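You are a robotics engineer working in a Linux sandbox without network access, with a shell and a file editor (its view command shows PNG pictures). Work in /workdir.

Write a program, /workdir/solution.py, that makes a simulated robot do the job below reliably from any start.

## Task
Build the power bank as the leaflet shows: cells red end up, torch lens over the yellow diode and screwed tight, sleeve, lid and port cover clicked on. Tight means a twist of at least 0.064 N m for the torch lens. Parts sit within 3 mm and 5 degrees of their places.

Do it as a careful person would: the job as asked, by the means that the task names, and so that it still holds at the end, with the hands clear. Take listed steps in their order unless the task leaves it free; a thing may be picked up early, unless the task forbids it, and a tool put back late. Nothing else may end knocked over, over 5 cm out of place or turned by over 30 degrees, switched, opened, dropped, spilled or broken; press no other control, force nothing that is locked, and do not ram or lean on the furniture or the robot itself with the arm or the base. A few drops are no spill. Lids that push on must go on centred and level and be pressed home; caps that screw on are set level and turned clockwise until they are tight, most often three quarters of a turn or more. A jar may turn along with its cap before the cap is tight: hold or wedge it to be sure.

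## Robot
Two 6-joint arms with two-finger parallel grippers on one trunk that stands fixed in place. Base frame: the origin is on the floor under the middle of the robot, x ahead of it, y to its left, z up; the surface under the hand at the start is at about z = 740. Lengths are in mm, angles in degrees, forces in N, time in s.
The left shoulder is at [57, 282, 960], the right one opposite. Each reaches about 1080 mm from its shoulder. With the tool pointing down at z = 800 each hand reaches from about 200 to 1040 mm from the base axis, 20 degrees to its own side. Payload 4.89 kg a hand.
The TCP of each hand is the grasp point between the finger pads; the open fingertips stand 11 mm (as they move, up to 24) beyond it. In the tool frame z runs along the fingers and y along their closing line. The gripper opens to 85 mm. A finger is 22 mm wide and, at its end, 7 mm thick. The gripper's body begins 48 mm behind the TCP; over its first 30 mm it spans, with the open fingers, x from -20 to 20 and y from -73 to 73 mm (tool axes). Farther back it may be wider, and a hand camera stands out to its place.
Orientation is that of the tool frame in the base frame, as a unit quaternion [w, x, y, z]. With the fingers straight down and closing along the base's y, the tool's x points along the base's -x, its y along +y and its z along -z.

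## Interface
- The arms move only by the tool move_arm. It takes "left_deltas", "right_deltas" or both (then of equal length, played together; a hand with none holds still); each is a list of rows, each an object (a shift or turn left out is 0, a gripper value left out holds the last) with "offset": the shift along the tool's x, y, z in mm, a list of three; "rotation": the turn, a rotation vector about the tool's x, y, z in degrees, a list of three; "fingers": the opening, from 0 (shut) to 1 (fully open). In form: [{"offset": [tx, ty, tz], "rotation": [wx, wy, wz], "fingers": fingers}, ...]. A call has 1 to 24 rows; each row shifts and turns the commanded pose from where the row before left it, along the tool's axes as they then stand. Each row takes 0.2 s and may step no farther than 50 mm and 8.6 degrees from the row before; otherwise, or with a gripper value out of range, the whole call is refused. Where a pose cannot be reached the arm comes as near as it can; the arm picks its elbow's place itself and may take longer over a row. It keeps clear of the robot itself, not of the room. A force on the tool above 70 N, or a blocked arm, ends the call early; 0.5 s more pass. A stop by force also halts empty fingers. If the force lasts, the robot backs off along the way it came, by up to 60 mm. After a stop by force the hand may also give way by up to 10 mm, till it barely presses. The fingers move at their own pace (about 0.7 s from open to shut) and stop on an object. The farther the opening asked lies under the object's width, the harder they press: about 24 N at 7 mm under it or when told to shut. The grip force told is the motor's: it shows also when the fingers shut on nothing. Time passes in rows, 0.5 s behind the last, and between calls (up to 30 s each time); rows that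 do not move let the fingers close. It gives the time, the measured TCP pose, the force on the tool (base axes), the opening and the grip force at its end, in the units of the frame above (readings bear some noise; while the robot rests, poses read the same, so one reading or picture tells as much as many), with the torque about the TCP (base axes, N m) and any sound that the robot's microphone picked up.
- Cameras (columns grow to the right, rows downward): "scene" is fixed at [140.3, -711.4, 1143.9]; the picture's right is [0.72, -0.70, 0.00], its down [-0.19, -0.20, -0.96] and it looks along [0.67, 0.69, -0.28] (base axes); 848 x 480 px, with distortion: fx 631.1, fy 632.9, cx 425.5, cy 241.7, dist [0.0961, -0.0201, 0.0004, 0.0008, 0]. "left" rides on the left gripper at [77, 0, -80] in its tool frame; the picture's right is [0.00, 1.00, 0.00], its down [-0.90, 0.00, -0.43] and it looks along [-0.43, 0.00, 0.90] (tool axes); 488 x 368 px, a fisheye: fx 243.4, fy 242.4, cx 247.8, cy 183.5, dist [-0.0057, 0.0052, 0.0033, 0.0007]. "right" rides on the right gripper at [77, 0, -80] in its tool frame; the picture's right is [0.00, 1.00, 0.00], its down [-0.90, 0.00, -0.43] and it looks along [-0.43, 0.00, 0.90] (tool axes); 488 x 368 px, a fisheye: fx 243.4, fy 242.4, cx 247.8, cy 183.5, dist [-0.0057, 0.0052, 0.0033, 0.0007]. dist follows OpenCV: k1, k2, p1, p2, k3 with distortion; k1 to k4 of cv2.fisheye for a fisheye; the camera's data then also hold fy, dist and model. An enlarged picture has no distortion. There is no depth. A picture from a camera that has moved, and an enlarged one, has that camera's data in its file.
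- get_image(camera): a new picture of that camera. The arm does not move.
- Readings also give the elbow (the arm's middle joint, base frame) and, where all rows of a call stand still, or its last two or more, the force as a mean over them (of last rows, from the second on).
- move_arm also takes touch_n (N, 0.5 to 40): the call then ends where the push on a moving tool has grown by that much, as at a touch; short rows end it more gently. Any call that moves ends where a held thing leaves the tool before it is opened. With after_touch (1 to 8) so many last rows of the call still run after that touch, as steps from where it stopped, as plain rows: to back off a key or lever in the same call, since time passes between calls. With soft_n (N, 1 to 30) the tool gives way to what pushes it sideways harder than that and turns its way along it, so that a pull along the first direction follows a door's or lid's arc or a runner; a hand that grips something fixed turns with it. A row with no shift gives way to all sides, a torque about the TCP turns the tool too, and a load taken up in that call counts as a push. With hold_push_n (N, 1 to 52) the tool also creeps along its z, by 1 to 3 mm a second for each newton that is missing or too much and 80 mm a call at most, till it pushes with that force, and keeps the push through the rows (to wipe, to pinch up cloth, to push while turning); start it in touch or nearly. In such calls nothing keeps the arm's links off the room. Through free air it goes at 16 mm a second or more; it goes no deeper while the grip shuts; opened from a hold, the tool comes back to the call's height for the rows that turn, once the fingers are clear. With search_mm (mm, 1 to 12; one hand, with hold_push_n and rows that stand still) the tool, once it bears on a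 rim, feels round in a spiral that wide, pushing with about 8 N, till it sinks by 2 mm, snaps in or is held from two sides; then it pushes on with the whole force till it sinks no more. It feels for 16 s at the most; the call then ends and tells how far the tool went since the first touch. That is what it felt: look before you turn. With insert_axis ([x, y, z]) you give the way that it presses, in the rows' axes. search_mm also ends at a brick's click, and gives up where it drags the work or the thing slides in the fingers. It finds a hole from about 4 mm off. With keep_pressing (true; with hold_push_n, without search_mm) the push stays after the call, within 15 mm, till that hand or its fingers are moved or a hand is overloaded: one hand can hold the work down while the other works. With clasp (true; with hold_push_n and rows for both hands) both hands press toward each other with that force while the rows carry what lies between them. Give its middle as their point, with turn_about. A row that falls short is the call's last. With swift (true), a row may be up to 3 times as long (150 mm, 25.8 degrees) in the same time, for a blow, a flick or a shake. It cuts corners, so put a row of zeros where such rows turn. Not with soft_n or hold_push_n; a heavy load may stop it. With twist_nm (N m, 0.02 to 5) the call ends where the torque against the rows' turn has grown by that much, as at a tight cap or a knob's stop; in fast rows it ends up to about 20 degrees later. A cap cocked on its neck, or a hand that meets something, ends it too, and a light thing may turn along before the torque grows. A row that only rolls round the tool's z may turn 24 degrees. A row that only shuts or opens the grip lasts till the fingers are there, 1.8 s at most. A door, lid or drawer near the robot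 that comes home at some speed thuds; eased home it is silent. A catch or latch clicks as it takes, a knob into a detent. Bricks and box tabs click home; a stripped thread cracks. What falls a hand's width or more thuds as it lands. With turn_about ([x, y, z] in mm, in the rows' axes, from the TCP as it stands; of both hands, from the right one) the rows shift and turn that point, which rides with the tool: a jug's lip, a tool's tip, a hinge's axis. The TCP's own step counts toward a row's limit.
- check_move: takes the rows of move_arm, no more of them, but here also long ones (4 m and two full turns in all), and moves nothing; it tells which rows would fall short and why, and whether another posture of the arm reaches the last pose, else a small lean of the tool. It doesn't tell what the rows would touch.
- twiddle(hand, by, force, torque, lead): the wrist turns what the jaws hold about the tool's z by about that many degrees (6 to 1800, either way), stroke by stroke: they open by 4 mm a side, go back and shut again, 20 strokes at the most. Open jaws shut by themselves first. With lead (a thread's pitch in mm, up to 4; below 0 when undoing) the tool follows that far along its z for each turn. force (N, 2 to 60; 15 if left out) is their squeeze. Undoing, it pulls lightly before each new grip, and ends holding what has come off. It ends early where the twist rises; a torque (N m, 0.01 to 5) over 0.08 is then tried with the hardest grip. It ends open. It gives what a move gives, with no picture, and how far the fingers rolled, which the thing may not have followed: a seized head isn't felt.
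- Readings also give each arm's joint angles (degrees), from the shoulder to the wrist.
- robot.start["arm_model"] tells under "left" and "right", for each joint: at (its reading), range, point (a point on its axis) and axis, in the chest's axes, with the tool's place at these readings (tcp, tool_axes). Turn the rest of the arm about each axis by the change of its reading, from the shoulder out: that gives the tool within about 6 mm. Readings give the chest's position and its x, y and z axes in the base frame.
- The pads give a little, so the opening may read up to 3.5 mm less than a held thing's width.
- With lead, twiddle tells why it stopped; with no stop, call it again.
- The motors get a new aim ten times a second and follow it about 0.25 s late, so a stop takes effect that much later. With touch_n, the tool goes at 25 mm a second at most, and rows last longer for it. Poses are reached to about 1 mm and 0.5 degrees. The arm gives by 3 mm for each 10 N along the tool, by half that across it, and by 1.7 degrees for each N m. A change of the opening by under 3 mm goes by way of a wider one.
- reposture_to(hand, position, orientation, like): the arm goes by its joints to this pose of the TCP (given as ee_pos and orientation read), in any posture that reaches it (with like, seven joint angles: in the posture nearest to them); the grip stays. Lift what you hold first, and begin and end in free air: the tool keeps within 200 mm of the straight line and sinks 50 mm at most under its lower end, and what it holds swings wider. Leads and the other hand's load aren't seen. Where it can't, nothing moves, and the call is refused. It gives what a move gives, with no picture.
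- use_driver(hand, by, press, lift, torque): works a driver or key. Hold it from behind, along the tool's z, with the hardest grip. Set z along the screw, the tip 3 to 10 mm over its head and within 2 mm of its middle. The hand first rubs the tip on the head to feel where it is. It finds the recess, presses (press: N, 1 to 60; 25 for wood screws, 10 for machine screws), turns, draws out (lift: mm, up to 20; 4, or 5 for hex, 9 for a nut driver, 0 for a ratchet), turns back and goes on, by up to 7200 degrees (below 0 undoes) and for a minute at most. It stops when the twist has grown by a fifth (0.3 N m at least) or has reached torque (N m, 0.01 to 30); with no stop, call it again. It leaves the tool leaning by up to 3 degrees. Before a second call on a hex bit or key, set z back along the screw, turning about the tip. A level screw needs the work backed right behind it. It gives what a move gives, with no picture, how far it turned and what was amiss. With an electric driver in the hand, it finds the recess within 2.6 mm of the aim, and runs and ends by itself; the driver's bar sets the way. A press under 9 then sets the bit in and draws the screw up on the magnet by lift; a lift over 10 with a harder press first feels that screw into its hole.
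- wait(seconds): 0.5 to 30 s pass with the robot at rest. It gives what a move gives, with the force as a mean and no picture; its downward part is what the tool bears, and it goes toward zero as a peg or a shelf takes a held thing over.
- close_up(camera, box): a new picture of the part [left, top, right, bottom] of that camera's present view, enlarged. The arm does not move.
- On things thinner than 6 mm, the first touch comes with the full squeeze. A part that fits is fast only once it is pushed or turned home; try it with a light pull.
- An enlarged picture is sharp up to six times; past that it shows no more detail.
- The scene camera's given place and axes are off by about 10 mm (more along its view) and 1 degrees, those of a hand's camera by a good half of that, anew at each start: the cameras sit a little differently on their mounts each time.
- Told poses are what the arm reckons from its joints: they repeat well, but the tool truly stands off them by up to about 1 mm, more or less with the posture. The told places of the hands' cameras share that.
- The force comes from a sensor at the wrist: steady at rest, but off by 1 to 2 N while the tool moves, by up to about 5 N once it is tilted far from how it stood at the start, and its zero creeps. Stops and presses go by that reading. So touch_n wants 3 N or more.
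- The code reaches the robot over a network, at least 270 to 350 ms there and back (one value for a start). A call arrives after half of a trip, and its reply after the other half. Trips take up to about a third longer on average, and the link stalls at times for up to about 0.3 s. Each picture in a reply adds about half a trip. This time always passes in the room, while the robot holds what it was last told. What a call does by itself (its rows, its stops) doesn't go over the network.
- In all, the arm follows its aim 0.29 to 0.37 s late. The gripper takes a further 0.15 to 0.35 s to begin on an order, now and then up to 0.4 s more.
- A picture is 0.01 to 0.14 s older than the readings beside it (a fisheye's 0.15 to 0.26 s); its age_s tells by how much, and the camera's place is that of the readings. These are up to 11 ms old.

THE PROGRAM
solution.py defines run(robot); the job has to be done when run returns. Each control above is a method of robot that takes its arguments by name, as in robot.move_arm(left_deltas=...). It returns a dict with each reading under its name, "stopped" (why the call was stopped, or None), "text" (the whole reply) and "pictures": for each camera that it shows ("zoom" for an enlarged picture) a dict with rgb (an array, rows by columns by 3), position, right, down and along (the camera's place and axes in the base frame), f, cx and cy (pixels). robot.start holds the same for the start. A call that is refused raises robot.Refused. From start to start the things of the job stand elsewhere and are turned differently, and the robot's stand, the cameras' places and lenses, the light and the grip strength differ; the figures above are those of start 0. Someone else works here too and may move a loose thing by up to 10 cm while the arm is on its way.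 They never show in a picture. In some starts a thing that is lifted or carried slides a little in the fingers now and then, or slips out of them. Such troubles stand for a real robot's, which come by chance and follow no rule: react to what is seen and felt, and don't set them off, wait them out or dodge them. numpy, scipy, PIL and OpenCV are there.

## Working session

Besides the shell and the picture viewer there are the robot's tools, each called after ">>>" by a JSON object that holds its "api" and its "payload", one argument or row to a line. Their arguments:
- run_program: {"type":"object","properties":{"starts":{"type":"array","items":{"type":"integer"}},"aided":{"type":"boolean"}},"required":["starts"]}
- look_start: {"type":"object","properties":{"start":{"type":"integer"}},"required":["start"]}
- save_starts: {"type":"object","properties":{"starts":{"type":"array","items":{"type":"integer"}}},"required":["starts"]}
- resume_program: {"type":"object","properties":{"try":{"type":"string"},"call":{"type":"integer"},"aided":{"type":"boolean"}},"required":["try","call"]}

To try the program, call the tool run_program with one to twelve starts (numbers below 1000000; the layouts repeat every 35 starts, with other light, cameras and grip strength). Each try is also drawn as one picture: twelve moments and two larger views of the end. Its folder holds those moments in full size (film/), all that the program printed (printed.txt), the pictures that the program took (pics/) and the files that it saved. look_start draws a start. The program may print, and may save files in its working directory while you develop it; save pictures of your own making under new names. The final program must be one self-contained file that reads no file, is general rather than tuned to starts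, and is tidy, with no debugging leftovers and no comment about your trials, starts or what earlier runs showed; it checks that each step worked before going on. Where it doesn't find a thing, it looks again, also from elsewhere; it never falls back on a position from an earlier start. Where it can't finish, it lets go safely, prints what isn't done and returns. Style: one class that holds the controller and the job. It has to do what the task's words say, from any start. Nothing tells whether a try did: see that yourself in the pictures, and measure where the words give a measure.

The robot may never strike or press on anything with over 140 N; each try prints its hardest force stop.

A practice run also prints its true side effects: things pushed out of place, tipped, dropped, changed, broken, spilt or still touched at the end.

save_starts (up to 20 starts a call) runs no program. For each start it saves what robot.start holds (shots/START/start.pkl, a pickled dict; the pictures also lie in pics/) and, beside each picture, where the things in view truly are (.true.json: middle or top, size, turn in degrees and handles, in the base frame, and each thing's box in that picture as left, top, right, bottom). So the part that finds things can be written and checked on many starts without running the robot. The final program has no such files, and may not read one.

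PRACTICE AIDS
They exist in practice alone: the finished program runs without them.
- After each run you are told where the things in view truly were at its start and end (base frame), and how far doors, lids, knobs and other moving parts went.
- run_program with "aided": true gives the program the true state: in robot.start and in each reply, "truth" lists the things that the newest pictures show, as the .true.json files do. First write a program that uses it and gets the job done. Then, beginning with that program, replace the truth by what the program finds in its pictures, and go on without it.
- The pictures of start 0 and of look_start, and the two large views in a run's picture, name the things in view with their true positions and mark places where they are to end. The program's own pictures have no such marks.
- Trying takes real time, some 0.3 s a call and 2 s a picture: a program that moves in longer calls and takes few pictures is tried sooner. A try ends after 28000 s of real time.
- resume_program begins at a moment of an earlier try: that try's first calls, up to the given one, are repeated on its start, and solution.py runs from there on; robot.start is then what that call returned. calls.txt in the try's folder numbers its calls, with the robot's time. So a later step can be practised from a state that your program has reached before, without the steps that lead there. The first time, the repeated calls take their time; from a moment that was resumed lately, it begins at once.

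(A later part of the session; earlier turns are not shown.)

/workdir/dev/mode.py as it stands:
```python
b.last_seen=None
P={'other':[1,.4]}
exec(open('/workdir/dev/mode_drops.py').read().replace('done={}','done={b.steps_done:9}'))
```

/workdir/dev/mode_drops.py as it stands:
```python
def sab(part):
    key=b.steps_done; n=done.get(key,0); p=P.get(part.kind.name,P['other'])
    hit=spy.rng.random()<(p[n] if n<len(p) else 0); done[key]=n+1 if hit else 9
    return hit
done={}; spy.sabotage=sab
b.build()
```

```bash
cd /workdir; grep -v "pic#\|visit>travel\|plan .*None\|lowered True" runs/040_start17/log.txt | head -60 | cut -c1-230;  grep "STEP\|TROUBLE\|DROPPED\|INSPECT\|SEARCH\|aside" runs/040_start17/log.txt | grep -v "None$\|put_aside>" | cut -c1-260
```

```text
    ===== STEP 13 plus plate at call 338 real 0
    attempt at call 338
339 t991/12 r rearrange>push>travel n23 at [921.7, 26.5, 855.7] F [-0.4, -0.8, 1.7] Tz 0.09 w 0.0  
340 t995/15 r rearrange>push>lower n17 at [922.1, 26.0, 777.5] F [-0.3, -1.0, 1.5] Tz 0.1 w 0.0  
341 t998/18 r rearrange>push>lower n6 at [922.1, 26.2, 774.1] F [-0.1, -0.5, 1.8] Tz 0.08 w 0.0 TOUCH 
342 t1002/25 r rearrange>push n16 at [922.3, -30.8, 773.9] F [-0.2, -0.1, 1.4] Tz 0.07 w 0.0  
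343 t1003/27 r rearrange>push n2 at [922.1, -26.2, 778.0] F [-0.2, -0.8, 1.6] Tz 0.07 w 0.0  
    INSPECT plus plate pics 0 from [907.76 -91.06 754.57] -> True [911.4  -90.29 752.57] yaw 89.8 tilt 11.8 sc 0.98 vis 0.87 (0, 50) [911.4  -90.29 752.57] yaw 89.8 tilt 11.8 | mid [911.6 -90.3 753.5] true [912.0, -91.0, 753.0] -9
    attempt at call 353
    plan aside0 plus plate [911.4  -90.29 752.57] yaw 89.8 tilt 11.8 1.5s right cost 64.3 grasp [-48.06   3.96  21.94] tilt 20 open 58.8 rolls 84 23
354 t1043/66 r rearrange>pick>travel n11 at [912.0, -138.5, 851.8] F [-1.7, -1.6, 2.9] Tz -0.03 w 59.2  
    glance True moved [-0.08 -0.41  0.4 ] [-0.25  0.17  0.01] sc 0.95 | mid [911.5 -90.7 753.9] true [912.0, -91.0, 753.0] -90.0 11
356 t1048/70 r rearrange>pick>lower n17 at [911.5, -138.8, 775.4] F [-1.3, -1.7, 3.0] Tz -0.02 w 59.2  
357 t1051/72 r rearrange>pick>lower n6 at [911.8, -139.4, 770.1] F [-1.8, -1.8, 2.6] Tz -0.03 w 59.2  
358 t1053/75 r rearrange>pick>grip n1 at [911.9, -139.2, 772.5] F [-4.5, -3.4, 7.1] Tz -0.03 w 42.5  
359 t1057/79 r rearrange>put_aside>travel n17 at [586.6, -198.7, 854.4] F [-0.7, -1.2, 1.8] Tz 0.08 w 42.5  
360 t1062/83 r rearrange>put_aside>lower n21 at [587.0, -199.3, 772.8] F [-0.8, -1.2, 2.0] Tz 0.08 w 42.5  
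361 t1065/86 r rearrange>put_aside>lower n13 at [586.9, -199.4, 764.8] F [-0.8, -0.9, 2.8] Tz 0.09 w 42.5 TOUCH 
362 t1067/87 r rearrange>put_aside>let_go n4 at [587.1, -199.4, 794.3] F [-1.2, -1.5, 1.2] Tz 0.08 w 57.0  
    attempt at call 362
    plan fit plus plate [ 628.15 -175.06  740.  ] yaw 29.9 tilt 0.0 0.6s right cost 42.9 grasp [-6.11  0.   26.75] tilt 16 open 58.8 rolls 21 77
363 t1072/91 r fit>sight_stack>travel n16 at [863.8, -50.1, 904.8] F [-1.6, -1.4, 2.5] Tz -0.03 w 85.1  
    measure shallow holder [863.75 -44.41 809.49] yaw -90.6 tilt 0.4 d [-0.15  0.17 -0.01] [-0.01  0.36 -0.  ] sc 1.00 | mid [863.8 -44.4 815.2] true [864.0, -45.0, 819.0] 90.0 0
365 t1078/94 r fit>pick>travel n15 at [622.8, -177.7, 851.8] F [-0.7, -1.3, 2.5] Tz 0.07 w 59.2  
    detect plus plate ['[ 629.08 -174.93  740.6 ] yaw 29.3 tilt 0.0 sc 1.00'] | mid [ 629.1 -174.9  741.6] true [630.0, -176.0, 741.0] -151.0 0
367 t1084/98 r fit>pick>lower n21 at [624.1, -178.3, 766.8] F [-0.8, -1.2, 2.1] Tz 0.1 w 59.2  
368 t1086/100 r fit>pick>lower n6 at [623.4, -177.6, 761.8] F [-0.6, -1.3, 2.0] Tz 0.09 w 59.2  
369 t1088/102 r fit>pick>grip n1 at [623.3, -177.7, 764.3] F [-1.6, -1.0, 9.1] Tz 0.06 w 42.9  
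370 t1093/106 r fit>travel n17 at [863.3, -51.1, 866.6] F [-1.8, -1.5, 2.6] Tz -0.04 w 42.9  
    measure plus plate [863.23 -44.1  842.88] yaw 88.8 tilt 0.1 d [0.84 0.24 0.02] [ 0.13  0.04 -0.66] sc 0.98 | mid [863.2 -44.1 843.9] true [864.0, -44.0, 843.0] -91.0 0
372 t1095/108 r fit>insert n5 at [863.8, -51.8, 853.9] F [-1.7, -1.3, 2.6] Tz -0.03 w 42.9  
373 t1098/112 r fit>insert>lower n7 at [863.9, -51.6, 844.9] F [-1.8, -1.7, 2.7] Tz -0.04 w 42.9 TOUCH 
374 t1100/115 r fit>fasten>let_go n4 at [863.6, -51.8, 874.5] F [-1.3, -1.7, 2.5] Tz -0.03 w 55.1  
375 t1103/117 r fit>confirm>travel n6 at [863.7, -51.7, 910.1] F [-1.3, -1.9, 2.3] Tz -0.05 w 85.1  
    measure plus plate [863.93 -44.29 821.61] yaw 89.4 tilt 0.2 d [ 0.12 -0.18  0.61] [0.07 0.14 0.01] sc 1.00 | mid [863.9 -44.3 822.6] true [864.0, -45.0, 822.0] -90.0 0
    ===== STEP 14 circuit board at call 376 real 118
    attempt at call 376
    plan fit circuit board [ 924.95 -199.42  755.5 ] yaw -90.0 tilt 0.0 0.1s right cost 22.0 grasp [ 0.   0.  20.7] tilt 0 open 52 rolls 84 73
    measure plus plate [863.93 -44.2  821.47] yaw -90.6 tilt 0.0 d [-0.21  0.18  0.47] [-0.01 -0.05  0.01] sc 1.00 | mid [863.9 -44.2 822.5] true [864.0, -45.0, 822.0] -90.0 0
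377 t1107/120 r fit>pick>travel n10 at [925.0, -199.5, 851.0] F [0.2, -0.8, 1.4] Tz 0.02 w 52.5  
    detect circuit board ['[ 924.84 -199.34  756.12] yaw -90.1 tilt 0.0 sc 0.92'] | mid [ 924.8 -199.3  756.9] true [925.0, -200.0, 760.0] -90.0 0
379 t1112/123 r fit>pick>lower n16 at [924.4, -199.7, 777.2] F [-0.1, -0.7, 1.2] Tz 0.03 w 52.5  
380 t1114/126 r fit>pick>grip n1 at [924.4, -199.6, 777.5] F [-0.1, -0.5, 1.7] Tz 0.02 w 35.9  
    DROPPED circuit board row 3
382 t1118/129 r fit>travel n12 at [912.6, -168.2, 858.6] F [-0.2, -1.2, 1.5] Tz 0.03 w 0.0 test drop 
    TROUBLE the circuit board left the fingers
    SEARCH circuit board 3 [  56. -138.    0.]
    candidates ['[ 924. -199.  757.] tilt 1 sc 0.99', '[ 937. -192.  729.] tilt 17 sc 0.77']
    INSPECT circuit board pics 12 from [ 924.2  -199.18  756.73] -> True [ 924.34 -199.15  755.81] yaw -90.3 tilt 0.4 sc 0.92 vis 1.00 (0, 50) [ 924.34 -199.15  755.81] yaw -90.3 tilt 0.4 | mid [ 924.3 -199.2  756.6] true [925.0, 
    SEARCH END missing 0
    attempt at call 394
    plan fit circuit board [ 924.34 -199.15  755.81] yaw -90.3 tilt 0.4 0.1s right cost 22.4 grasp [ 0.   0.  20.7] tilt 0 open 52 rolls 84 73
    measure plus plate [863.93 -44.19 821.44] yaw -90.6 tilt 0.0 d [-0.01 -0.    0.44] [-0.01 -0.03  0.01] sc 1.00 | mid [863.9 -44.2 822.4] true [864.0, -45.0, 822.0] -90.0 0
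395 t1164/173 r fit>pick>travel n9 at [924.8, -199.8, 851.0] F [-0.4, -0.9, 1.9] Tz 0.02 w 52.5  
    glance True moved [0.18 0.01 0.11] [-0.    0.16  0.03] sc 0.88 | mid [ 924.5 -199.1  756.7] true [925.0, -200.0, 760.0] -90.0 0
397 t1169/177 r fit>pick>lower n16 at [925.0, -198.9, 775.9] F [-0.3, -0.5, 1.6] Tz 0.02 w 52.5  
398 t1171/179 r fit>pick>grip n1 at [925.0, -198.9, 776.1] F [-0.1, -0.6, 1.3] Tz 0.03 w 35.9  
    DROPPED circuit board row 5
400 t1176/182 r fit>travel n12 at [888.3, -106.2, 866.2] F [-0.2, -1.1, 1.7] Tz 0.01 w 0.0 test drop 
    TROUBLE the circuit board left the fingers
    ===== STEP 13 plus plate at call 338 real 0
    INSPECT plus plate pics 0 from [907.76 -91.06 754.57] -> True [911.4  -90.29 752.57] yaw 89.8 tilt 11.8 sc 0.98 vis 0.87 (0, 50) [911.4  -90.29 752.57] yaw 89.8 tilt 11.8 | mid [911.6 -90.3 753.5] true [912.0, -91.0, 753.0] -90.0 11 13s
    plan aside0 plus plate [911.4  -90.29 752.57] yaw 89.8 tilt 11.8 1.5s right cost 64.3 grasp [-48.06   3.96  21.94] tilt 20 open 58.8 rolls 84 23
    ===== STEP 14 circuit board at call 376 real 118
    DROPPED circuit board row 3
    TROUBLE the circuit board left the fingers
    SEARCH circuit board 3 [  56. -138.    0.]
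    INSPECT circuit board pics 12 from [ 924.2  -199.18  756.73] -> True [ 924.34 -199.15  755.81] yaw -90.3 tilt 0.4 sc 0.92 vis 1.00 (0, 50) [ 924.34 -199.15  755.81] yaw -90.3 tilt 0.4 | mid [ 924.3 -199.2  756.6] true [925.0, -200.0, 760.0] -90.0 0 9s
    SEARCH END missing 0
    DROPPED circuit board row 5
    TROUBLE the circuit board left the fingers
    SEARCH circuit board 3 [  43. -107.    0.]
    INSPECT circuit board pics 19 from [ 904.3  -159.41  756.03] -> True [ 905.04 -159.22  754.12] yaw -87.2 tilt 20.2 sc 0.94 vis 1.00 (0, 50) [ 905.04 -159.22  754.12] yaw -87.2 tilt 20.2 | mid [ 904.8 -159.2  754.9] true [904.0, -160.0, 757.0] -87.0 20 10s
    SEARCH END missing 0
    plan aside0 circuit board [ 905.04 -159.22  754.12] yaw -87.2 tilt 20.2 3.5s right cost 55.1 grasp [-21.58   6.39  20.33] tilt 26 open 52 rolls 87 83
    TROUBLE the circuit board was not caught
    SEARCH circuit board 3 [  42. -114.    0.]
    INSPECT circuit board pics 26 from [ 901.91 -159.61  755.48] -> True [ 902.95 -159.54  753.63] yaw -85.3 tilt 18.4 sc 0.94 vis 1.00 (0, 50) [ 902.95 -159.54  753.63] yaw -85.3 tilt 18.4 | mid [ 902.7 -159.6  754.4] true [902.0, -160.0, 757.0] -85.0 18 10s
    SEARCH END missing 0
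    plan aside0 circuit board [ 902.95 -159.54  753.63] yaw -85.3 tilt 18.4 2.2s right cost 55.6 grasp [21.65  5.97 20.9 ] tilt 24 open 52 rolls 83 17
    TROUBLE the circuit board was not caught
    SEARCH circuit board 3 [  40. -114.    0.]
    INSPECT circuit board pics 33 from [ 899.71 -160.2   755.02] -> True [ 900.72 -159.83  753.13] yaw -87.8 tilt 16.9 sc 0.94 vis 1.00 (0, 50) [ 900.72 -159.83  753.13] yaw -87.8 tilt 16.9 | mid [ 900.5 -159.8  753.9] true [900.0, -161.0, 757.0] -88.0 16 10s
    SEARCH END missing 0
    plan aside0 circuit board [ 900.72 -159.83  753.13] yaw -87.8 tilt 16.9 2.3s right cost 56.0 grasp [34.49  5.56 21.28] tilt 23 open 52 rolls 91 22
    TROUBLE the circuit board was not caught
    SEARCH circuit board 3 [  37. -114.    0.]
    INSPECT circuit board pics 40 from [ 895.72 -162.21  753.86] -> True [ 896.34 -162.27  752.56] yaw -89.6 tilt 14.9 sc 0.95 vis 1.00 (0, 50) [ 896.34 -162.27  752.56] yaw -89.6 tilt 14.9 | mid [ 896.1 -162.3  753.3] true [896.0, -163.0, 756.0] -89.0 14 10s
    SEARCH END missing 0
    plan aside0 circuit board [ 896.34 -162.27  752.56] yaw -89.6 tilt 14.9 4.0s right cost 55.5 grasp [ 7.61  5.15 22.42] tilt 22 open 52 rolls 78 17
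    TROUBLE the circuit board was not caught
    SEARCH circuit board 3 [  33. -117.    0.]
    INSPECT circuit board pics 47 from [ 891.63 -162.05  749.45] -> True [ 891.87 -161.87  747.92] yaw -90.7 tilt 0.7 sc 0.93 vis 0.98 (0, 50) [ 891.88 -161.88  748.  ] yaw -90.7 tilt 0.0 | mid [ 891.9 -161.9  748.8] true [892.0, -162.0, 752.0] -91.0 0 8s
    SEARCH END missing 0
    ===== STEP 15 sleeve at call 496 real 501
    DROPPED sleeve row 1
    TROUBLE the sleeve left the fingers
    SEARCH sleeve 3 [ 50. 288.   0.]
    INSPECT sleeve pics 58 from [910.79 239.98 785.06] -> True [910.93 240.22 748.45] yaw 90.4 tilt 0.3 sc 1.00 vis 1.00 (0, 50) [911.08 240.15 748.  ] yaw 90.4 tilt 0.0 | mid [911.1 240.1 785. ] true [913.0, 241.0, 785.0] -90.0 0 35s
    SEARCH END missing 0
    ===== STEP 16 lid at call 536 real 691
    DROPPED lid row 7
    TROUBLE the lid left the fingers
    SEARCH lid 3 [25. 75.  0.]
    INSPECT lid pics 69 from [799.19 130.37 806.88] -> False [782.65 141.47 789.56] yaw 89.9 tilt 91.6 sc 0.43 vis 0.94 (10, 180) False  28s
    INSPECT lid pics 74 from [878.23 -16.88 843.71] -> True [880.12 -15.02 846.94] yaw -87.5 tilt 165.9 sc 0.85 vis 0.98 (10, 180) [880.12 -15.02 846.94] yaw -87.5 tilt 165.9  17s
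    SEARCH END missing 0
    plan aside90 lid [880.12 -15.02 846.94] yaw -87.5 tilt 165.9 0.5s left cost 34.9 grasp [-13.23  -0.    -8.84] tilt 140 open 68.0 rolls -76 -6
    INSPECT lid pics 80 from [878.46 -15.38 840.15] -> True [877.83 -15.97 848.42] yaw -88.1 tilt 168.0 sc 0.90 vis 0.98 (10, 180) [877.83 -15.97 848.42] yaw -88.1 tilt 168.0  22s
    INSPECT lid pics 85 from [628.57  84.94 798.  ] -> False [626.53  47.3  760.21] yaw -91.8 tilt 176.2 sc 0.47 vis 0.99 (10, 180) False  22s
    TROUBLE the lid did not stay where it was put
    SEARCH lid 3 [-235.  123.    0.]
    INSPECT lid pics 91 from [623.68  13.17 754.76] -> True [625.42   8.94 757.86] yaw 88.1 tilt 176.1 sc 0.97 vis 0.98 (10, 180) [625.42   8.94 757.86] yaw 88.1 tilt 176.1  30s
    SEARCH END missing 0
    plan aside90 lid [625.42   8.94 757.86] yaw 88.1 tilt 176.1 0.4s right cost 34.5 grasp [13.23  0.   -8.84] tilt 140 open 68.0 rolls 45 35
    INSPECT lid pics 97 from [ 627.94 -305.06  798.  ] -> True [ 621.13 -308.21  798.27] yaw -23.7 tilt 90.1 sc 0.93 vis 0.95 (10, 180) [ 621.13 -308.21  798.  ] yaw -149.6 tilt 90.0  27s
    plan aside0 lid [ 621.13 -308.21  798.  ] yaw -149.6 tilt 90.0 2.1s right cost 37.9 grasp [49.95  0.   26.3 ] tilt 42 open 68.0 rolls 17 63
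    ===== STEP 17 torch lens at call 659 real 1198
    DROPPED torch lens row 5
    TROUBLE the torch lens left the fingers
    SEARCH torch lens 3 [  46. -200.    0.]
    INSPECT torch lens pics 110 from [ 920.   -281.55  754.97] -> True [ 920.55 -281.51  747.59] yaw -121.0 tilt 0.6 sc 0.98 vis 1.00 (0, 50) [ 920.5  -281.58  748.  ] yaw -121.0 tilt 0.0  12s
    SEARCH END missing 0
    ===== STEP 18 port cover at call 725 real 1547
    DROPPED port cover row 5
    TROUBLE the port cover left the fingers
    SEARCH port cover 3 [  42. -262.    0.]
    INSPECT port cover pics 120 from [ 902.85 -311.29  753.34] -> True [ 904.85 -311.06  747.39] yaw 97.9 tilt 2.5 sc 0.96 vis 1.00 (0, 50) [ 904.93 -311.05  748.  ] yaw 97.9 tilt 0.0  19s
    SEARCH END missing 0
```

```bash
cd /workdir; cp -r src tmp/src_040; echo "b.build()" > dev/mode.py
```

```text
(no output)
```

>>> {"api": "run_program", "payload": {
  "starts": [50,51,52,53,54,55,56,57,58,59,60,61],
  "aided": true
}}

```text
start 50: the program ran to its end; ended at 920 s after 328 calls; force stops 0; side effects: none; picture: runs/041_start50/film.png
truly, at the start (base frame, mm): minus plate middle [810.0, -300.0, 757.0], turned -90.0 degrees; deep cell holder middle [804.0, -452.0, 763.0], turned -81.0 degrees; battery cell middle [804.0, 201.0, 780.0], turned -62.0 degrees; battery cell middle [795.0, 113.0, 780.0], turned -43.0 degrees; battery cell middle [795.0, 71.0, 780.0], turned 4.0 degrees; battery cell middle [795.0, 29.0, 780.0], turned 51.0 degrees; battery cell middle [795.0, -13.0, 780.0], turned 98.0 degrees; battery cell middle [855.0, 155.0, 780.0], turned 145.0 degrees; battery cell middle [855.0, 113.0, 780.0], turned -168.0 degrees; battery cell middle [855.0, 71.0, 780.0],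 turned -121.0 degrees; battery cell middle [855.0, 29.0, 780.0], turned -74.0 degrees; battery cell middle [855.0, -13.0, 780.0], turned -27.0 degrees; shallow cell holder middle [695.0, -240.0, 750.0], turned 88.0 degrees; plus plate middle [892.0, -440.0, 757.0], turned -90.0 degrees; circuit board middle [975.0, -300.0, 760.0], turned -90.0 degrees; case sleeve middle [965.0, 140.0, 785.0], turned -90.0 degrees
truly, at the end (base frame, mm): minus plate middle [915.0, -145.0, 753.0], turned -90.0 degrees; deep cell holder middle [915.0, -146.0, 769.0], turned -90.0 degrees; battery cell middle [925.0, -189.0, 786.0], turned -156.0 degrees; shallow cell holder middle [915.0, -146.0, 819.0], turned 90.0 degrees; plus plate middle [915.0, -145.0, 822.0], turned -90.0 degrees; circuit board middle [915.0, -145.0, 826.0], turned -90.0 degrees; case sleeve middle [915.0, -145.0, 795.0], turned -90.0 degrees; top lid middle [915.0, -145.0, 836.0], turned -90.0 degrees; torch lens middle [915.0, -183.0, 847.0], turned -147.0 degrees; port cover middle [915.0, -119.0, 846.0], turned -91.0 degrees
The power bank is built.
calls 328 pics 87 real s 1226 cpu 75

start 51: the program ran to its end; ended at 1065 s after 373 calls; force stops 0; side effects: none; picture: runs/041_start51/film.png
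truly, at the start (base frame, mm): minus plate middle [810.0, -250.0, 757.0], turned -90.0 degrees; deep cell holder middle [745.0, -114.0, 762.0], turned -28.0 degrees; battery cell middle [795.0, 205.0, 780.0], turned -90.0 degrees; battery cell middle [795.0, 163.0, 780.0], turned -43.0 degrees; battery cell middle [795.0, 121.0, 780.0], turned 4.0 degrees; battery cell middle [795.0, 79.0, 780.0], turned 51.0 degrees; battery cell middle [795.0, 37.0, 780.0], turned 98.0 degrees; battery cell middle [855.0, 205.0, 780.0], turned 145.0 degrees; battery cell middle [855.0, 163.0, 780.0], turned -168.0 degrees; battery cell middle [855.0, 121.0, 780.0], turned -121.0 degrees; battery cell middle [855.0, 79.0, 780.0], turned -74.0 degrees; battery cell middle [855.0, 37.0, 780.0], turned -27.0 degrees; shallow cell holder middle [700.0, -226.0, 754.0], turned -37.0 degrees; plus plate middle [892.0, -390.0, 757.0], turned -90.0 degrees; circuit board middle [975.0, -250.0, 760.0], turned -90.0 degrees; case sleeve middle [965.0, 190.0, 785.0], turned -90.0 degrees
truly, at the end (base frame, mm): minus plate middle [915.0, -94.0, 753.0], turned -90.0 degrees; deep cell holder middle [915.0, -95.0, 769.0], turned 90.0 degrees; battery cell middle [904.0, -117.0, 786.0], turned -112.0 degrees; battery cell middle [904.0, -96.0, 786.0], turned -71.0 degrees; battery cell middle [904.0, -53.0, 786.0], turned -21.0 degrees; battery cell middle [925.0, -117.0, 786.0], turned 29.0 degrees; battery cell middle [925.0, -74.0, 786.0], turned 71.0 degrees; battery cell middle [904.0, -138.0, 786.0], turned 117.0 degrees; battery cell middle [904.0, -74.0, 786.0], turned 161.0 degrees; battery cell middle [925.0, -139.0, 786.0], turned -158.0 degrees; battery cell middle [925.0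, -95.0, 786.0], turned -112.0 degrees; battery cell middle [926.0, -52.0, 786.0], turned -51.0 degrees; shallow cell holder middle [915.0, -95.0, 819.0], turned -90.0 degrees; plus plate middle [915.0, -95.0, 822.0], turned -90.0 degrees; case sleeve middle [915.0, -95.0, 795.0], turned -90.0 degrees; top lid middle [915.0, -95.0, 836.0], turned -91.0 degrees
Trying again: the cell left the fingers.
The power bank is built.
calls 373 pics 102 real s 1352 cpu 109

start 52: the program ran to its end; ended at 1350 s after 423 calls; force stops 0; side effects: none; picture: runs/041_start52/film.png
truly, at the start (base frame, mm): minus plate middle [760.0, -200.0, 757.0], turned -90.0 degrees; deep cell holder middle [825.0, -195.0, 763.0], turned -86.0 degrees; battery cell middle [755.0, 297.0, 780.0], turned -66.0 degrees; battery cell middle [745.0, 213.0, 780.0], turned -43.0 degrees; battery cell middle [745.0, 171.0, 780.0], turned 4.0 degrees; battery cell middle [745.0, 129.0, 780.0], turned 51.0 degrees; battery cell middle [745.0, 87.0, 780.0], turned 98.0 degrees; battery cell middle [805.0, 255.0, 780.0], turned 145.0 degrees; battery cell middle [805.0, 213.0, 780.0], turned -168.0 degrees; battery cell middle [805.0, 171.0, 780.0], turned -121.0 degrees; battery cell middle [805.0, 129.0, 780.0], turned -74.0 degrees; battery cell middle [805.0, 87.0, 780.0], turned -27.0 degrees; shallow cell holder middle [694.0, -59.0, 756.0], turned 34.0 degrees; plus plate middle [842.0, -340.0, 757.0], turned -90.0 degrees; circuit board middle [925.0, -200.0, 760.0], turned -90.0 degrees; case sleeve middle [915.0, 240.0, 785.0], turned -90.0 degrees
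truly, at the end (base frame, mm): minus plate middle [865.0, -45.0, 753.0], turned -90.0 degrees; deep cell holder middle [865.0, -46.0, 769.0], turned -91.0 degrees; battery cell middle [854.0, -89.0, 786.0], turned -95.0 degrees; battery cell middle [854.0, -46.0, 786.0], turned -66.0 degrees; battery cell middle [855.0, -3.0, 786.0], turned -20.0 degrees; battery cell middle [875.0, -68.0, 786.0], turned 31.0 degrees; battery cell middle [876.0, -25.0, 786.0], turned 90.0 degrees; battery cell middle [854.0, -67.0, 786.0], turned 119.0 degrees; battery cell middle [854.0, -24.0, 786.0], turned -154.0 degrees; battery cell middle [875.0, -89.0, 786.0], turned -158.0 degrees; battery cell middle [876.0, -46.0, 786.0], turned -113.0 degrees; battery cell middle [876.0, -3.0, 786.0], turned -49.0 degrees; shallow cell holder middle [865.0, -46.0, 819.0], turned 89.0 degrees; plus plate middle [865.0, -45.0, 822.0], turned -91.0 degrees; circuit board middle [865.0, -45.0, 826.0], turned -91.0 degrees; case sleeve middle [865.0, -45.0, 795.0], turned -90.0 degrees
Trying again: the deep holder left the fingers.
Trying again: the lid left the fingers.
Trying again: the torch lens was not caught.
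The power bank is built.
calls 423 pics 120 real s 1727 cpu 295

start 53: the program ran to its end; ended at 982 s after 359 calls; force stops 0; side effects: none; picture: runs/041_start53/film.png
truly, at the start (base frame, mm): minus plate middle [760.0, -200.0, 757.0], turned -90.0 degrees; deep cell holder middle [623.0, -313.0, 755.0], turned 87.0 degrees; battery cell middle [745.0, 255.0, 780.0], turned -90.0 degrees; battery cell middle [745.0, 213.0, 780.0], turned -43.0 degrees; battery cell middle [745.0, 171.0, 780.0], turned 4.0 degrees; battery cell middle [745.0, 129.0, 780.0], turned 51.0 degrees; battery cell middle [745.0, 87.0, 780.0], turned 98.0 degrees; battery cell middle [805.0, 255.0, 780.0], turned 145.0 degrees; battery cell middle [805.0, 213.0, 780.0], turned -168.0 degrees; battery cell middle [805.0, 171.0, 780.0], turned -121.0 degrees; battery cell middle [805.0, 129.0, 780.0], turned -74.0 degrees; battery cell middle [852.0, 62.0, 780.0], turned -119.0 degrees; shallow cell holder middle [710.0, 5.0, 758.0], turned 49.0 degrees; plus plate middle [842.0, -340.0, 757.0], turned -90.0 degrees; circuit board middle [925.0, -200.0, 760.0], turned -90.0 degrees; case sleeve middle [915.0, 240.0, 785.0], turned -90.0 degrees
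truly, at the end (base frame, mm): minus plate middle [865.0, -44.0, 753.0], turned -90.0 degrees; deep cell holder middle [865.0, -45.0, 769.0], turned 90.0 degrees; battery cell middle [854.0, -87.0, 786.0], turned -120.0 degrees; battery cell middle [854.0, -45.0, 786.0], turned -26.0 degrees; battery cell middle [855.0, -2.0, 786.0], turned -21.0 degrees; battery cell middle [875.0, -67.0, 786.0], turned 29.0 degrees; battery cell middle [876.0, -24.0, 786.0], turned 88.0 degrees; battery cell middle [854.0, -66.0, 786.0], turned 116.0 degrees; battery cell middle [855.0, -23.0, 786.0], turned -154.0 degrees; battery cell middle [875.0, -88.0, 786.0], turned -156.0 degrees; battery cell middle [875.0, -45.0, 786.0], turned -113.0 degrees; battery cell middle [876.0, -2.0, 786.0], turned -114.0 degrees; shallow cell holder middle [865.0, -45.0, 819.0], turned 90.0 degrees; plus plate middle [865.0, -45.0, 822.0], turned -90.0 degrees; circuit board middle [865.0, -45.0, 826.0], turned -90.0 degrees; case sleeve middle [865.0, -45.0, 795.0], turned -91.0 degrees
Trying again: the port cover did not click.
Trying again: the port cover did not click.
The power bank is built.
calls 359 pics 94 real s 1273 cpu 71

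start 54: the program ran to its end; ended at 1533 s after 467 calls; force stops 0; side effects: none; picture: runs/041_start54/film.png
truly, at the start (base frame, mm): minus plate middle [760.0, -300.0, 757.0], turned -90.0 degrees; deep cell holder middle [760.0, -440.0, 763.0], turned -90.0 degrees; battery cell middle [745.0, 155.0, 780.0], turned -90.0 degrees; battery cell middle [745.0, 113.0, 780.0], turned -43.0 degrees; battery cell middle [745.0, 71.0, 780.0], turned 4.0 degrees; battery cell middle [745.0, 29.0, 780.0], turned 51.0 degrees; battery cell middle [745.0, -13.0, 780.0], turned 98.0 degrees; battery cell middle [805.0, 155.0, 780.0], turned 145.0 degrees; battery cell middle [805.0, 113.0, 780.0], turned -168.0 degrees; battery cell middle [805.0, 71.0, 780.0], turned -121.0 degrees; battery cell middle [805.0, 29.0, 780.0], turned -74.0 degrees; battery cell middle [805.0, -13.0, 780.0], turned -27.0 degrees; shallow cell holder middle [661.0, -253.0, 754.0], turned 59.0 degrees; plus plate middle [842.0, -440.0, 757.0], turned -90.0 degrees; circuit board middle [925.0, -300.0, 760.0], turned -90.0 degrees; case sleeve middle [915.0, 140.0, 785.0], turned -90.0 degrees
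truly, at the end (base frame, mm): minus plate middle [865.0, -145.0, 753.0], turned -90.0 degrees; deep cell holder middle [865.0, -145.0, 769.0], turned -90.0 degrees; battery cell middle [854.0, -187.0, 786.0], turned -111.0 degrees; battery cell middle [854.0, -144.0, 786.0], turned -70.0 degrees; battery cell middle [854.0, -102.0, 786.0], turned -20.0 degrees; battery cell middle [875.0, -166.0, 786.0], turned 26.0 degrees; battery cell middle [875.0, -123.0, 786.0], turned 74.0 degrees; battery cell middle [854.0, -166.0, 786.0], turned 134.0 degrees; battery cell middle [854.0, -123.0, 786.0], turned 162.0 degrees; battery cell middle [875.0, -187.0, 786.0], turned -157.0 degrees; battery cell middle [875.0, -144.0, 786.0], turned -112.0 degrees; battery cell middle [875.0, -102.0, 786.0], turned -63.0 degrees; shallow cell holder middle [865.0, -145.0, 819.0], turned 90.0 degrees; plus plate middle [864.0, -144.0, 822.0], turned -90.0 degrees; circuit board middle [865.0, -144.0, 826.0], turned -90.0 degrees; case sleeve middle [865.0, -145.0, 795.0], turned 90.0 degrees
Trying again: the cell left the fingers.
Trying again: the shallow holder left the fingers.
Trying again: the shallow holder was not caught.
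Trying again: the sleeve left the fingers.
The power bank is built.
calls 467 pics 143 real s 1939 cpu 438

start 55: the program ran to its end; ended at 805 s after 302 calls; force stops 0; side effects: none; picture: runs/041_start55/film.png
truly, at the start (base frame, mm): minus plate middle [760.0, -150.0, 757.0], turned -90.0 degrees; deep cell holder middle [777.0, 1.0, 763.0], turned -81.0 degrees; battery cell middle [745.0, 305.0, 780.0], turned -90.0 degrees; battery cell middle [745.0, 263.0, 780.0], turned -43.0 degrees; battery cell middle [745.0, 221.0, 780.0], turned 4.0 degrees; battery cell middle [745.0, 179.0, 780.0], turned 51.0 degrees; battery cell middle [745.0, 137.0, 780.0], turned 98.0 degrees; battery cell middle [805.0, 305.0, 780.0], turned 145.0 degrees; battery cell middle [805.0, 263.0, 780.0], turned -168.0 degrees; battery cell middle [805.0, 221.0, 780.0], turned -121.0 degrees; battery cell middle [805.0, 179.0, 780.0], turned -74.0 degrees; battery cell middle [805.0, 137.0, 780.0], turned -27.0 degrees; shallow cell holder middle [842.0, -150.0, 758.0], turned -90.0 degrees; plus plate middle [842.0, -290.0, 757.0], turned -90.0 degrees; circuit board middle [925.0, -150.0, 760.0], turned -90.0 degrees; case sleeve middle [915.0, 290.0, 785.0], turned -90.0 degrees
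truly, at the end (base frame, mm): minus plate middle [865.0, 5.0, 753.0], turned -90.0 degrees; deep cell holder middle [864.0, 5.0, 769.0], turned -90.0 degrees; battery cell middle [853.0, -38.0, 786.0], turned -105.0 degrees; battery cell middle [854.0, 5.0, 786.0], turned -100.0 degrees; battery cell middle [854.0, 48.0, 786.0], turned 40.0 degrees; battery cell middle [875.0, -17.0, 786.0], turned 74.0 degrees; battery cell middle [876.0, 26.0, 786.0], turned 120.0 degrees; battery cell middle [854.0, -16.0, 786.0], turned 133.0 degrees; battery cell middle [854.0, 27.0, 786.0], turned -139.0 degrees; battery cell middle [875.0, -38.0, 786.0], turned -113.0 degrees; battery cell middle [875.0, 5.0, 786.0], turned -68.0 degrees; battery cell middle [876.0, 48.0, 786.0], turned -18.0 degrees; shallow cell holder middle [864.0, 5.0, 819.0], turned -90.0 degrees; plus plate middle [864.0, 6.0, 822.0], turned -91.0 degrees; circuit board middle [864.0, 6.0, 826.0], turned -91.0 degrees; case sleeve middle [865.0, 5.0, 795.0], turned -90.0 degrees
The power bank is built.
calls 302 pics 86 real s 1132 cpu 71

start 56: the program ran to its end; ended at 903 s after 349 calls; force stops 0; side effects: none; picture: runs/041_start56/film.png
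truly, at the start (base frame, mm): minus plate middle [760.0, -200.0, 757.0], turned -90.0 degrees; deep cell holder middle [692.0, -68.0, 762.0], turned -5.0 degrees; battery cell middle [745.0, 255.0, 780.0], turned -90.0 degrees; battery cell middle [745.0, 213.0, 780.0], turned -43.0 degrees; battery cell middle [745.0, 171.0, 780.0], turned 4.0 degrees; battery cell middle [745.0, 129.0, 780.0], turned 51.0 degrees; battery cell middle [745.0, 87.0, 780.0], turned 98.0 degrees; battery cell middle [805.0, 255.0, 780.0], turned 145.0 degrees; battery cell middle [805.0, 213.0, 780.0], turned -168.0 degrees; battery cell middle [805.0, 171.0, 780.0], turned -121.0 degrees; battery cell middle [805.0, 129.0, 780.0], turned -74.0 degrees; battery cell middle [805.0, 87.0, 780.0], turned -27.0 degrees; shallow cell holder middle [842.0, -200.0, 758.0], turned -90.0 degrees; plus plate middle [842.0, -340.0, 757.0], turned -90.0 degrees; circuit board middle [925.0, -200.0, 760.0], turned -90.0 degrees; case sleeve middle [915.0, 240.0, 785.0], turned -90.0 degrees
truly, at the end (base frame, mm): minus plate middle [865.0, -45.0, 753.0], turned -91.0 degrees; deep cell holder middle [865.0, -44.0, 769.0], turned 89.0 degrees; battery cell middle [853.0, -87.0, 786.0], turned -120.0 degrees; battery cell middle [854.0, -44.0, 786.0], turned -26.0 degrees; battery cell middle [855.0, -1.0, 786.0], turned -22.0 degrees; battery cell middle [875.0, -66.0, 786.0], turned 30.0 degrees; battery cell middle [876.0, -23.0, 786.0], turned 89.0 degrees; battery cell middle [854.0, -66.0, 786.0], turned 117.0 degrees; battery cell middle [854.0, -22.0, 786.0], turned -154.0 degrees; battery cell middle [875.0, -87.0, 786.0], turned -157.0 degrees; battery cell middle [875.0, -44.0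, 786.0], turned -113.0 degrees; battery cell middle [876.0, -1.0, 786.0], turned -48.0 degrees; shallow cell holder middle [865.0, -44.0, 819.0], turned -91.0 degrees; plus plate middle [865.0, -44.0, 822.0], turned -91.0 degrees; circuit board middle [865.0, -44.0, 826.0], turned -91.0 degrees; case sleeve middle [865.0, -45.0, 796.0], turned -91.0 degrees
Trying again: the torch lens did not get tight.
The power bank is built.
calls 349 pics 87 real s 1385 cpu 70

start 57: the program ran to its end; ended at 973 s after 349 calls; force stops 0; side effects: none; picture: runs/041_start57/film.png
truly, at the start (base frame, mm): minus plate middle [760.0, -150.0, 757.0], turned -90.0 degrees; deep cell holder middle [1023.0, -288.0, 759.0], turned 119.0 degrees; battery cell middle [745.0, 305.0, 780.0], turned -90.0 degrees; battery cell middle [745.0, 263.0, 780.0], turned -43.0 degrees; battery cell middle [745.0, 221.0, 780.0], turned 4.0 degrees; battery cell middle [745.0, 179.0, 780.0], turned 51.0 degrees; battery cell middle [745.0, 137.0, 780.0], turned 98.0 degrees; battery cell middle [805.0, 305.0, 780.0], turned 145.0 degrees; battery cell middle [805.0, 263.0, 780.0], turned -168.0 degrees; battery cell middle [805.0, 221.0, 780.0], turned -121.0 degrees; battery cell middle [805.0, 179.0, 780.0], turned -74.0 degrees; battery cell middle [838.0, 117.0, 780.0], turned -141.0 degrees; shallow cell holder middle [744.0, 44.0, 758.0], turned -35.0 degrees; plus plate middle [842.0, -290.0, 757.0], turned -90.0 degrees; circuit board middle [925.0, -150.0, 760.0], turned -90.0 degrees; case sleeve middle [915.0, 290.0, 785.0], turned -90.0 degrees
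truly, at the end (base frame, mm): minus plate middle [865.0, 5.0, 753.0], turned -90.0 degrees; deep cell holder middle [866.0, 6.0, 769.0], turned -90.0 degrees; battery cell middle [855.0, -16.0, 786.0], turned -135.0 degrees; battery cell middle [855.0, -37.0, 786.0], turned -162.0 degrees; battery cell middle [855.0, 49.0, 786.0], turned 38.0 degrees; battery cell middle [876.0, -16.0, 786.0], turned 75.0 degrees; battery cell middle [877.0, 28.0, 786.0], turned 118.0 degrees; battery cell middle [855.0, 6.0, 786.0], turned 116.0 degrees; battery cell middle [855.0, 27.0, 786.0], turned -139.0 degrees; battery cell middle [876.0, -37.0, 786.0], turned -107.0 degrees; battery cell middle [876.0, 6.0, 786.0], turned -67.0 degrees; shallow cell holder middle [866.0, 6.0, 819.0], turned -90.0 degrees; plus plate middle [866.0, 5.0, 822.0], turned -90.0 degrees; circuit board middle [865.0, 5.0, 826.0], turned -90.0 degrees; case sleeve middle [865.0, 5.0, 795.0], turned -90.0 degrees; top lid middle [865.0, 5.0, 836.0], turned -90.0 degrees
Trying again: the cell was not seen in the fingers.
Trying again: the cell left the fingers.
The power bank is built.
calls 349 pics 99 real s 1262 cpu 98

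start 58: the program ran to its end; ended at 862 s after 322 calls; force stops 0; side effects: none; picture: runs/041_start58/film.png
truly, at the start (base frame, mm): minus plate middle [760.0, -150.0, 757.0], turned -90.0 degrees; deep cell holder middle [726.0, -307.0, 763.0], turned -28.0 degrees; battery cell middle [745.0, 305.0, 780.0], turned -90.0 degrees; battery cell middle [745.0, 263.0, 780.0], turned -43.0 degrees; battery cell middle [745.0, 221.0, 780.0], turned 4.0 degrees; battery cell middle [745.0, 179.0, 780.0], turned 51.0 degrees; battery cell middle [745.0, 137.0, 780.0], turned 98.0 degrees; battery cell middle [805.0, 305.0, 780.0], turned 145.0 degrees; battery cell middle [805.0, 263.0, 780.0], turned -168.0 degrees; battery cell middle [805.0, 221.0, 780.0], turned -121.0 degrees; battery cell middle [805.0, 179.0, 780.0], turned -74.0 degrees; battery cell middle [805.0, 137.0, 780.0], turned -27.0 degrees; shallow cell holder middle [678.0, 68.0, 755.0], turned -176.0 degrees; plus plate middle [842.0, -290.0, 757.0], turned -90.0 degrees; circuit board middle [925.0, -150.0, 760.0], turned -90.0 degrees; case sleeve middle [915.0, 290.0, 785.0], turned -90.0 degrees
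truly, at the end (base frame, mm): minus plate middle [865.0, 5.0, 753.0], turned -91.0 degrees; deep cell holder middle [866.0, 5.0, 769.0], turned 89.0 degrees; battery cell middle [855.0, -38.0, 786.0], turned -105.0 degrees; battery cell middle [855.0, 5.0, 786.0], turned -102.0 degrees; battery cell middle [855.0, 48.0, 786.0], turned 37.0 degrees; battery cell middle [876.0, -17.0, 786.0], turned 74.0 degrees; battery cell middle [877.0, 26.0, 786.0], turned 119.0 degrees; battery cell middle [855.0, -17.0, 786.0], turned 133.0 degrees; battery cell middle [855.0, 26.0, 786.0], turned -140.0 degrees; battery cell middle [876.0, -38.0, 786.0], turned -110.0 degrees; battery cell middle [876.0, 5.0, 786.0], turned -68.0 degrees; battery cell middle [877.0, 47.0, 786.0], turned -17.0 degrees; shallow cell holder middle [866.0, 5.0, 819.0], turned 89.0 degrees; plus plate middle [866.0, 5.0, 822.0], turned -91.0 degrees; circuit board middle [866.0, 5.0, 826.0], turned -91.0 degrees; case sleeve middle [865.0, 5.0, 795.0], turned -91.0 degrees
The power bank is built.
calls 322 pics 88 real s 1221 cpu 70

start 59: the program ran to its end; ended at 862 s after 318 calls; force stops 0; side effects: none; picture: runs/041_start59/film.png
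truly, at the start (base frame, mm): minus plate middle [760.0, -200.0, 757.0], turned -90.0 degrees; deep cell holder middle [680.0, -318.0, 761.0], turned 20.0 degrees; battery cell middle [760.0, 310.0, 780.0], turned -104.0 degrees; battery cell middle [745.0, 213.0, 780.0], turned -43.0 degrees; battery cell middle [745.0, 171.0, 780.0], turned 4.0 degrees; battery cell middle [745.0, 129.0, 780.0], turned 51.0 degrees; battery cell middle [745.0, 87.0, 780.0], turned 98.0 degrees; battery cell middle [805.0, 255.0, 780.0], turned 145.0 degrees; battery cell middle [805.0, 213.0, 780.0], turned -168.0 degrees; battery cell middle [805.0, 171.0, 780.0], turned -121.0 degrees; battery cell middle [805.0, 129.0, 780.0], turned -74.0 degrees; battery cell middle [972.0, 61.0, 780.0], turned -19.0 degrees; shallow cell holder middle [763.0, 2.0, 758.0], turned -117.0 degrees; plus plate middle [842.0, -340.0, 757.0], turned -90.0 degrees; circuit board middle [925.0, -200.0, 760.0], turned -90.0 degrees; case sleeve middle [915.0, 240.0, 785.0], turned -90.0 degrees
truly, at the end (base frame, mm): minus plate middle [867.0, -44.0, 753.0], turned -90.0 degrees; deep cell holder middle [865.0, -44.0, 769.0], turned 90.0 degrees; battery cell middle [854.0, -87.0, 786.0], turned 144.0 degrees; battery cell middle [855.0, -44.0, 786.0], turned -70.0 degrees; battery cell middle [855.0, -1.0, 786.0], turned -20.0 degrees; battery cell middle [876.0, -66.0, 786.0], turned 45.0 degrees; battery cell middle [876.0, -23.0, 786.0], turned 118.0 degrees; battery cell middle [854.0, -66.0, 786.0], turned 116.0 degrees; battery cell middle [855.0, -23.0, 786.0], turned -153.0 degrees; battery cell middle [876.0, -87.0, 786.0], turned -156.0 degrees; battery cell middle [876.0, -44.0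, 786.0], turned -68.0 degrees; shallow cell holder middle [865.0, -44.0, 819.0], turned -90.0 degrees; plus plate middle [866.0, -44.0, 822.0], turned -90.0 degrees; circuit board middle [865.0, -44.0, 826.0], turned -90.0 degrees; case sleeve middle [866.0, -44.0, 795.0], turned -90.0 degrees; top lid middle [866.0, -44.0, 836.0], turned -90.0 degrees
The power bank is built.
calls 318 pics 88 real s 1185 cpu 71

start 60: the program ran to its end; ended at 955 s after 331 calls; force stops 0; side effects: none; picture: runs/041_start60/film.png
truly, at the start (base frame, mm): minus plate middle [760.0, -300.0, 757.0], turned -90.0 degrees; deep cell holder middle [760.0, -440.0, 763.0], turned -90.0 degrees; battery cell middle [745.0, 155.0, 780.0], turned -90.0 degrees; battery cell middle [745.0, 113.0, 780.0], turned -43.0 degrees; battery cell middle [745.0, 71.0, 780.0], turned 4.0 degrees; battery cell middle [745.0, 29.0, 780.0], turned 51.0 degrees; battery cell middle [745.0, -13.0, 780.0], turned 98.0 degrees; battery cell middle [805.0, 155.0, 780.0], turned 145.0 degrees; battery cell middle [805.0, 113.0, 780.0], turned -168.0 degrees; battery cell middle [805.0, 71.0, 780.0], turned -121.0 degrees; battery cell middle [805.0, 29.0, 780.0], turned -74.0 degrees; battery cell middle [862.0, -39.0, 780.0], turned 23.0 degrees; shallow cell holder middle [615.0, -350.0, 750.0], turned 126.0 degrees; plus plate middle [842.0, -440.0, 757.0], turned -90.0 degrees; circuit board middle [925.0, -300.0, 760.0], turned -90.0 degrees; case sleeve middle [915.0, 140.0, 785.0], turned -90.0 degrees
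truly, at the end (base frame, mm): minus plate middle [865.0, -144.0, 753.0], turned -90.0 degrees; deep cell holder middle [865.0, -145.0, 769.0], turned -91.0 degrees; battery cell middle [854.0, -188.0, 786.0], turned -111.0 degrees; battery cell middle [854.0, -145.0, 786.0], turned -71.0 degrees; battery cell middle [855.0, -102.0, 786.0], turned -21.0 degrees; battery cell middle [875.0, -167.0, 786.0], turned 31.0 degrees; battery cell middle [876.0, -124.0, 786.0], turned 73.0 degrees; battery cell middle [854.0, -166.0, 786.0], turned 134.0 degrees; battery cell middle [854.0, -124.0, 786.0], turned 161.0 degrees; battery cell middle [875.0, -188.0, 786.0], turned -156.0 degrees; battery cell middle [876.0, -146.0, 786.0], turned -113.0 degrees; battery cell middle [876.0, -102.0, 786.0], turned 28.0 degrees; shallow cell holder middle [865.0, -145.0, 819.0], turned -91.0 degrees; plus plate middle [865.0, -145.0, 822.0], turned -91.0 degrees; circuit board middle [865.0, -145.0, 826.0], turned -91.0 degrees; case sleeve middle [865.0, -145.0, 795.0], turned -91.0 degrees
Trying again: the shallow holder was not caught.
The power bank is built.
calls 331 pics 93 real s 1296 cpu 146

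start 61: the program ran to its end; ended at 905 s after 335 calls; force stops 0; side effects: none; picture: runs/041_start61/film.png
truly, at the start (base frame, mm): minus plate middle [760.0, -200.0, 757.0], turned -90.0 degrees; deep cell holder middle [616.0, -215.0, 755.0], turned 116.0 degrees; battery cell middle [745.0, 255.0, 780.0], turned -90.0 degrees; battery cell middle [745.0, 213.0, 780.0], turned -43.0 degrees; battery cell middle [745.0, 171.0, 780.0], turned 4.0 degrees; battery cell middle [745.0, 129.0, 780.0], turned 51.0 degrees; battery cell middle [745.0, 87.0, 780.0], turned 98.0 degrees; battery cell middle [805.0, 255.0, 780.0], turned 145.0 degrees; battery cell middle [805.0, 213.0, 780.0], turned -168.0 degrees; battery cell middle [805.0, 171.0, 780.0], turned -121.0 degrees; battery cell middle [805.0, 129.0, 780.0], turned -74.0 degrees; battery cell middle [805.0, 87.0, 780.0], turned -27.0 degrees; shallow cell holder middle [702.0, -65.0, 757.0], turned 65.0 degrees; plus plate middle [842.0, -340.0, 757.0], turned -90.0 degrees; circuit board middle [925.0, -200.0, 760.0], turned -90.0 degrees; case sleeve middle [915.0, 240.0, 785.0], turned -90.0 degrees
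truly, at the end (base frame, mm): minus plate middle [865.0, -45.0, 753.0], turned -90.0 degrees; deep cell holder middle [864.0, -45.0, 769.0], turned 89.0 degrees; battery cell middle [853.0, -88.0, 786.0], turned -120.0 degrees; battery cell middle [853.0, -45.0, 786.0], turned -26.0 degrees; battery cell middle [854.0, -2.0, 786.0], turned -20.0 degrees; battery cell middle [875.0, -67.0, 786.0], turned 32.0 degrees; battery cell middle [875.0, -24.0, 786.0], turned 90.0 degrees; battery cell middle [853.0, -67.0, 786.0], turned 116.0 degrees; battery cell middle [854.0, -24.0, 786.0], turned -154.0 degrees; battery cell middle [875.0, -88.0, 786.0], turned -156.0 degrees; battery cell middle [875.0, -45.0, 786.0], turned -115.0 degrees; battery cell middle [875.0, -2.0, 786.0], turned -53.0 degrees; shallow cell holder middle [864.0, -45.0, 819.0], turned 89.0 degrees; plus plate middle [864.0, -45.0, 822.0], turned -90.0 degrees; circuit board middle [864.0, -45.0, 826.0], turned -91.0 degrees; case sleeve middle [865.0, -45.0, 795.0], turned -91.0 degrees
The power bank is built.
calls 335 pics 87 real s 1282 cpu 69
```

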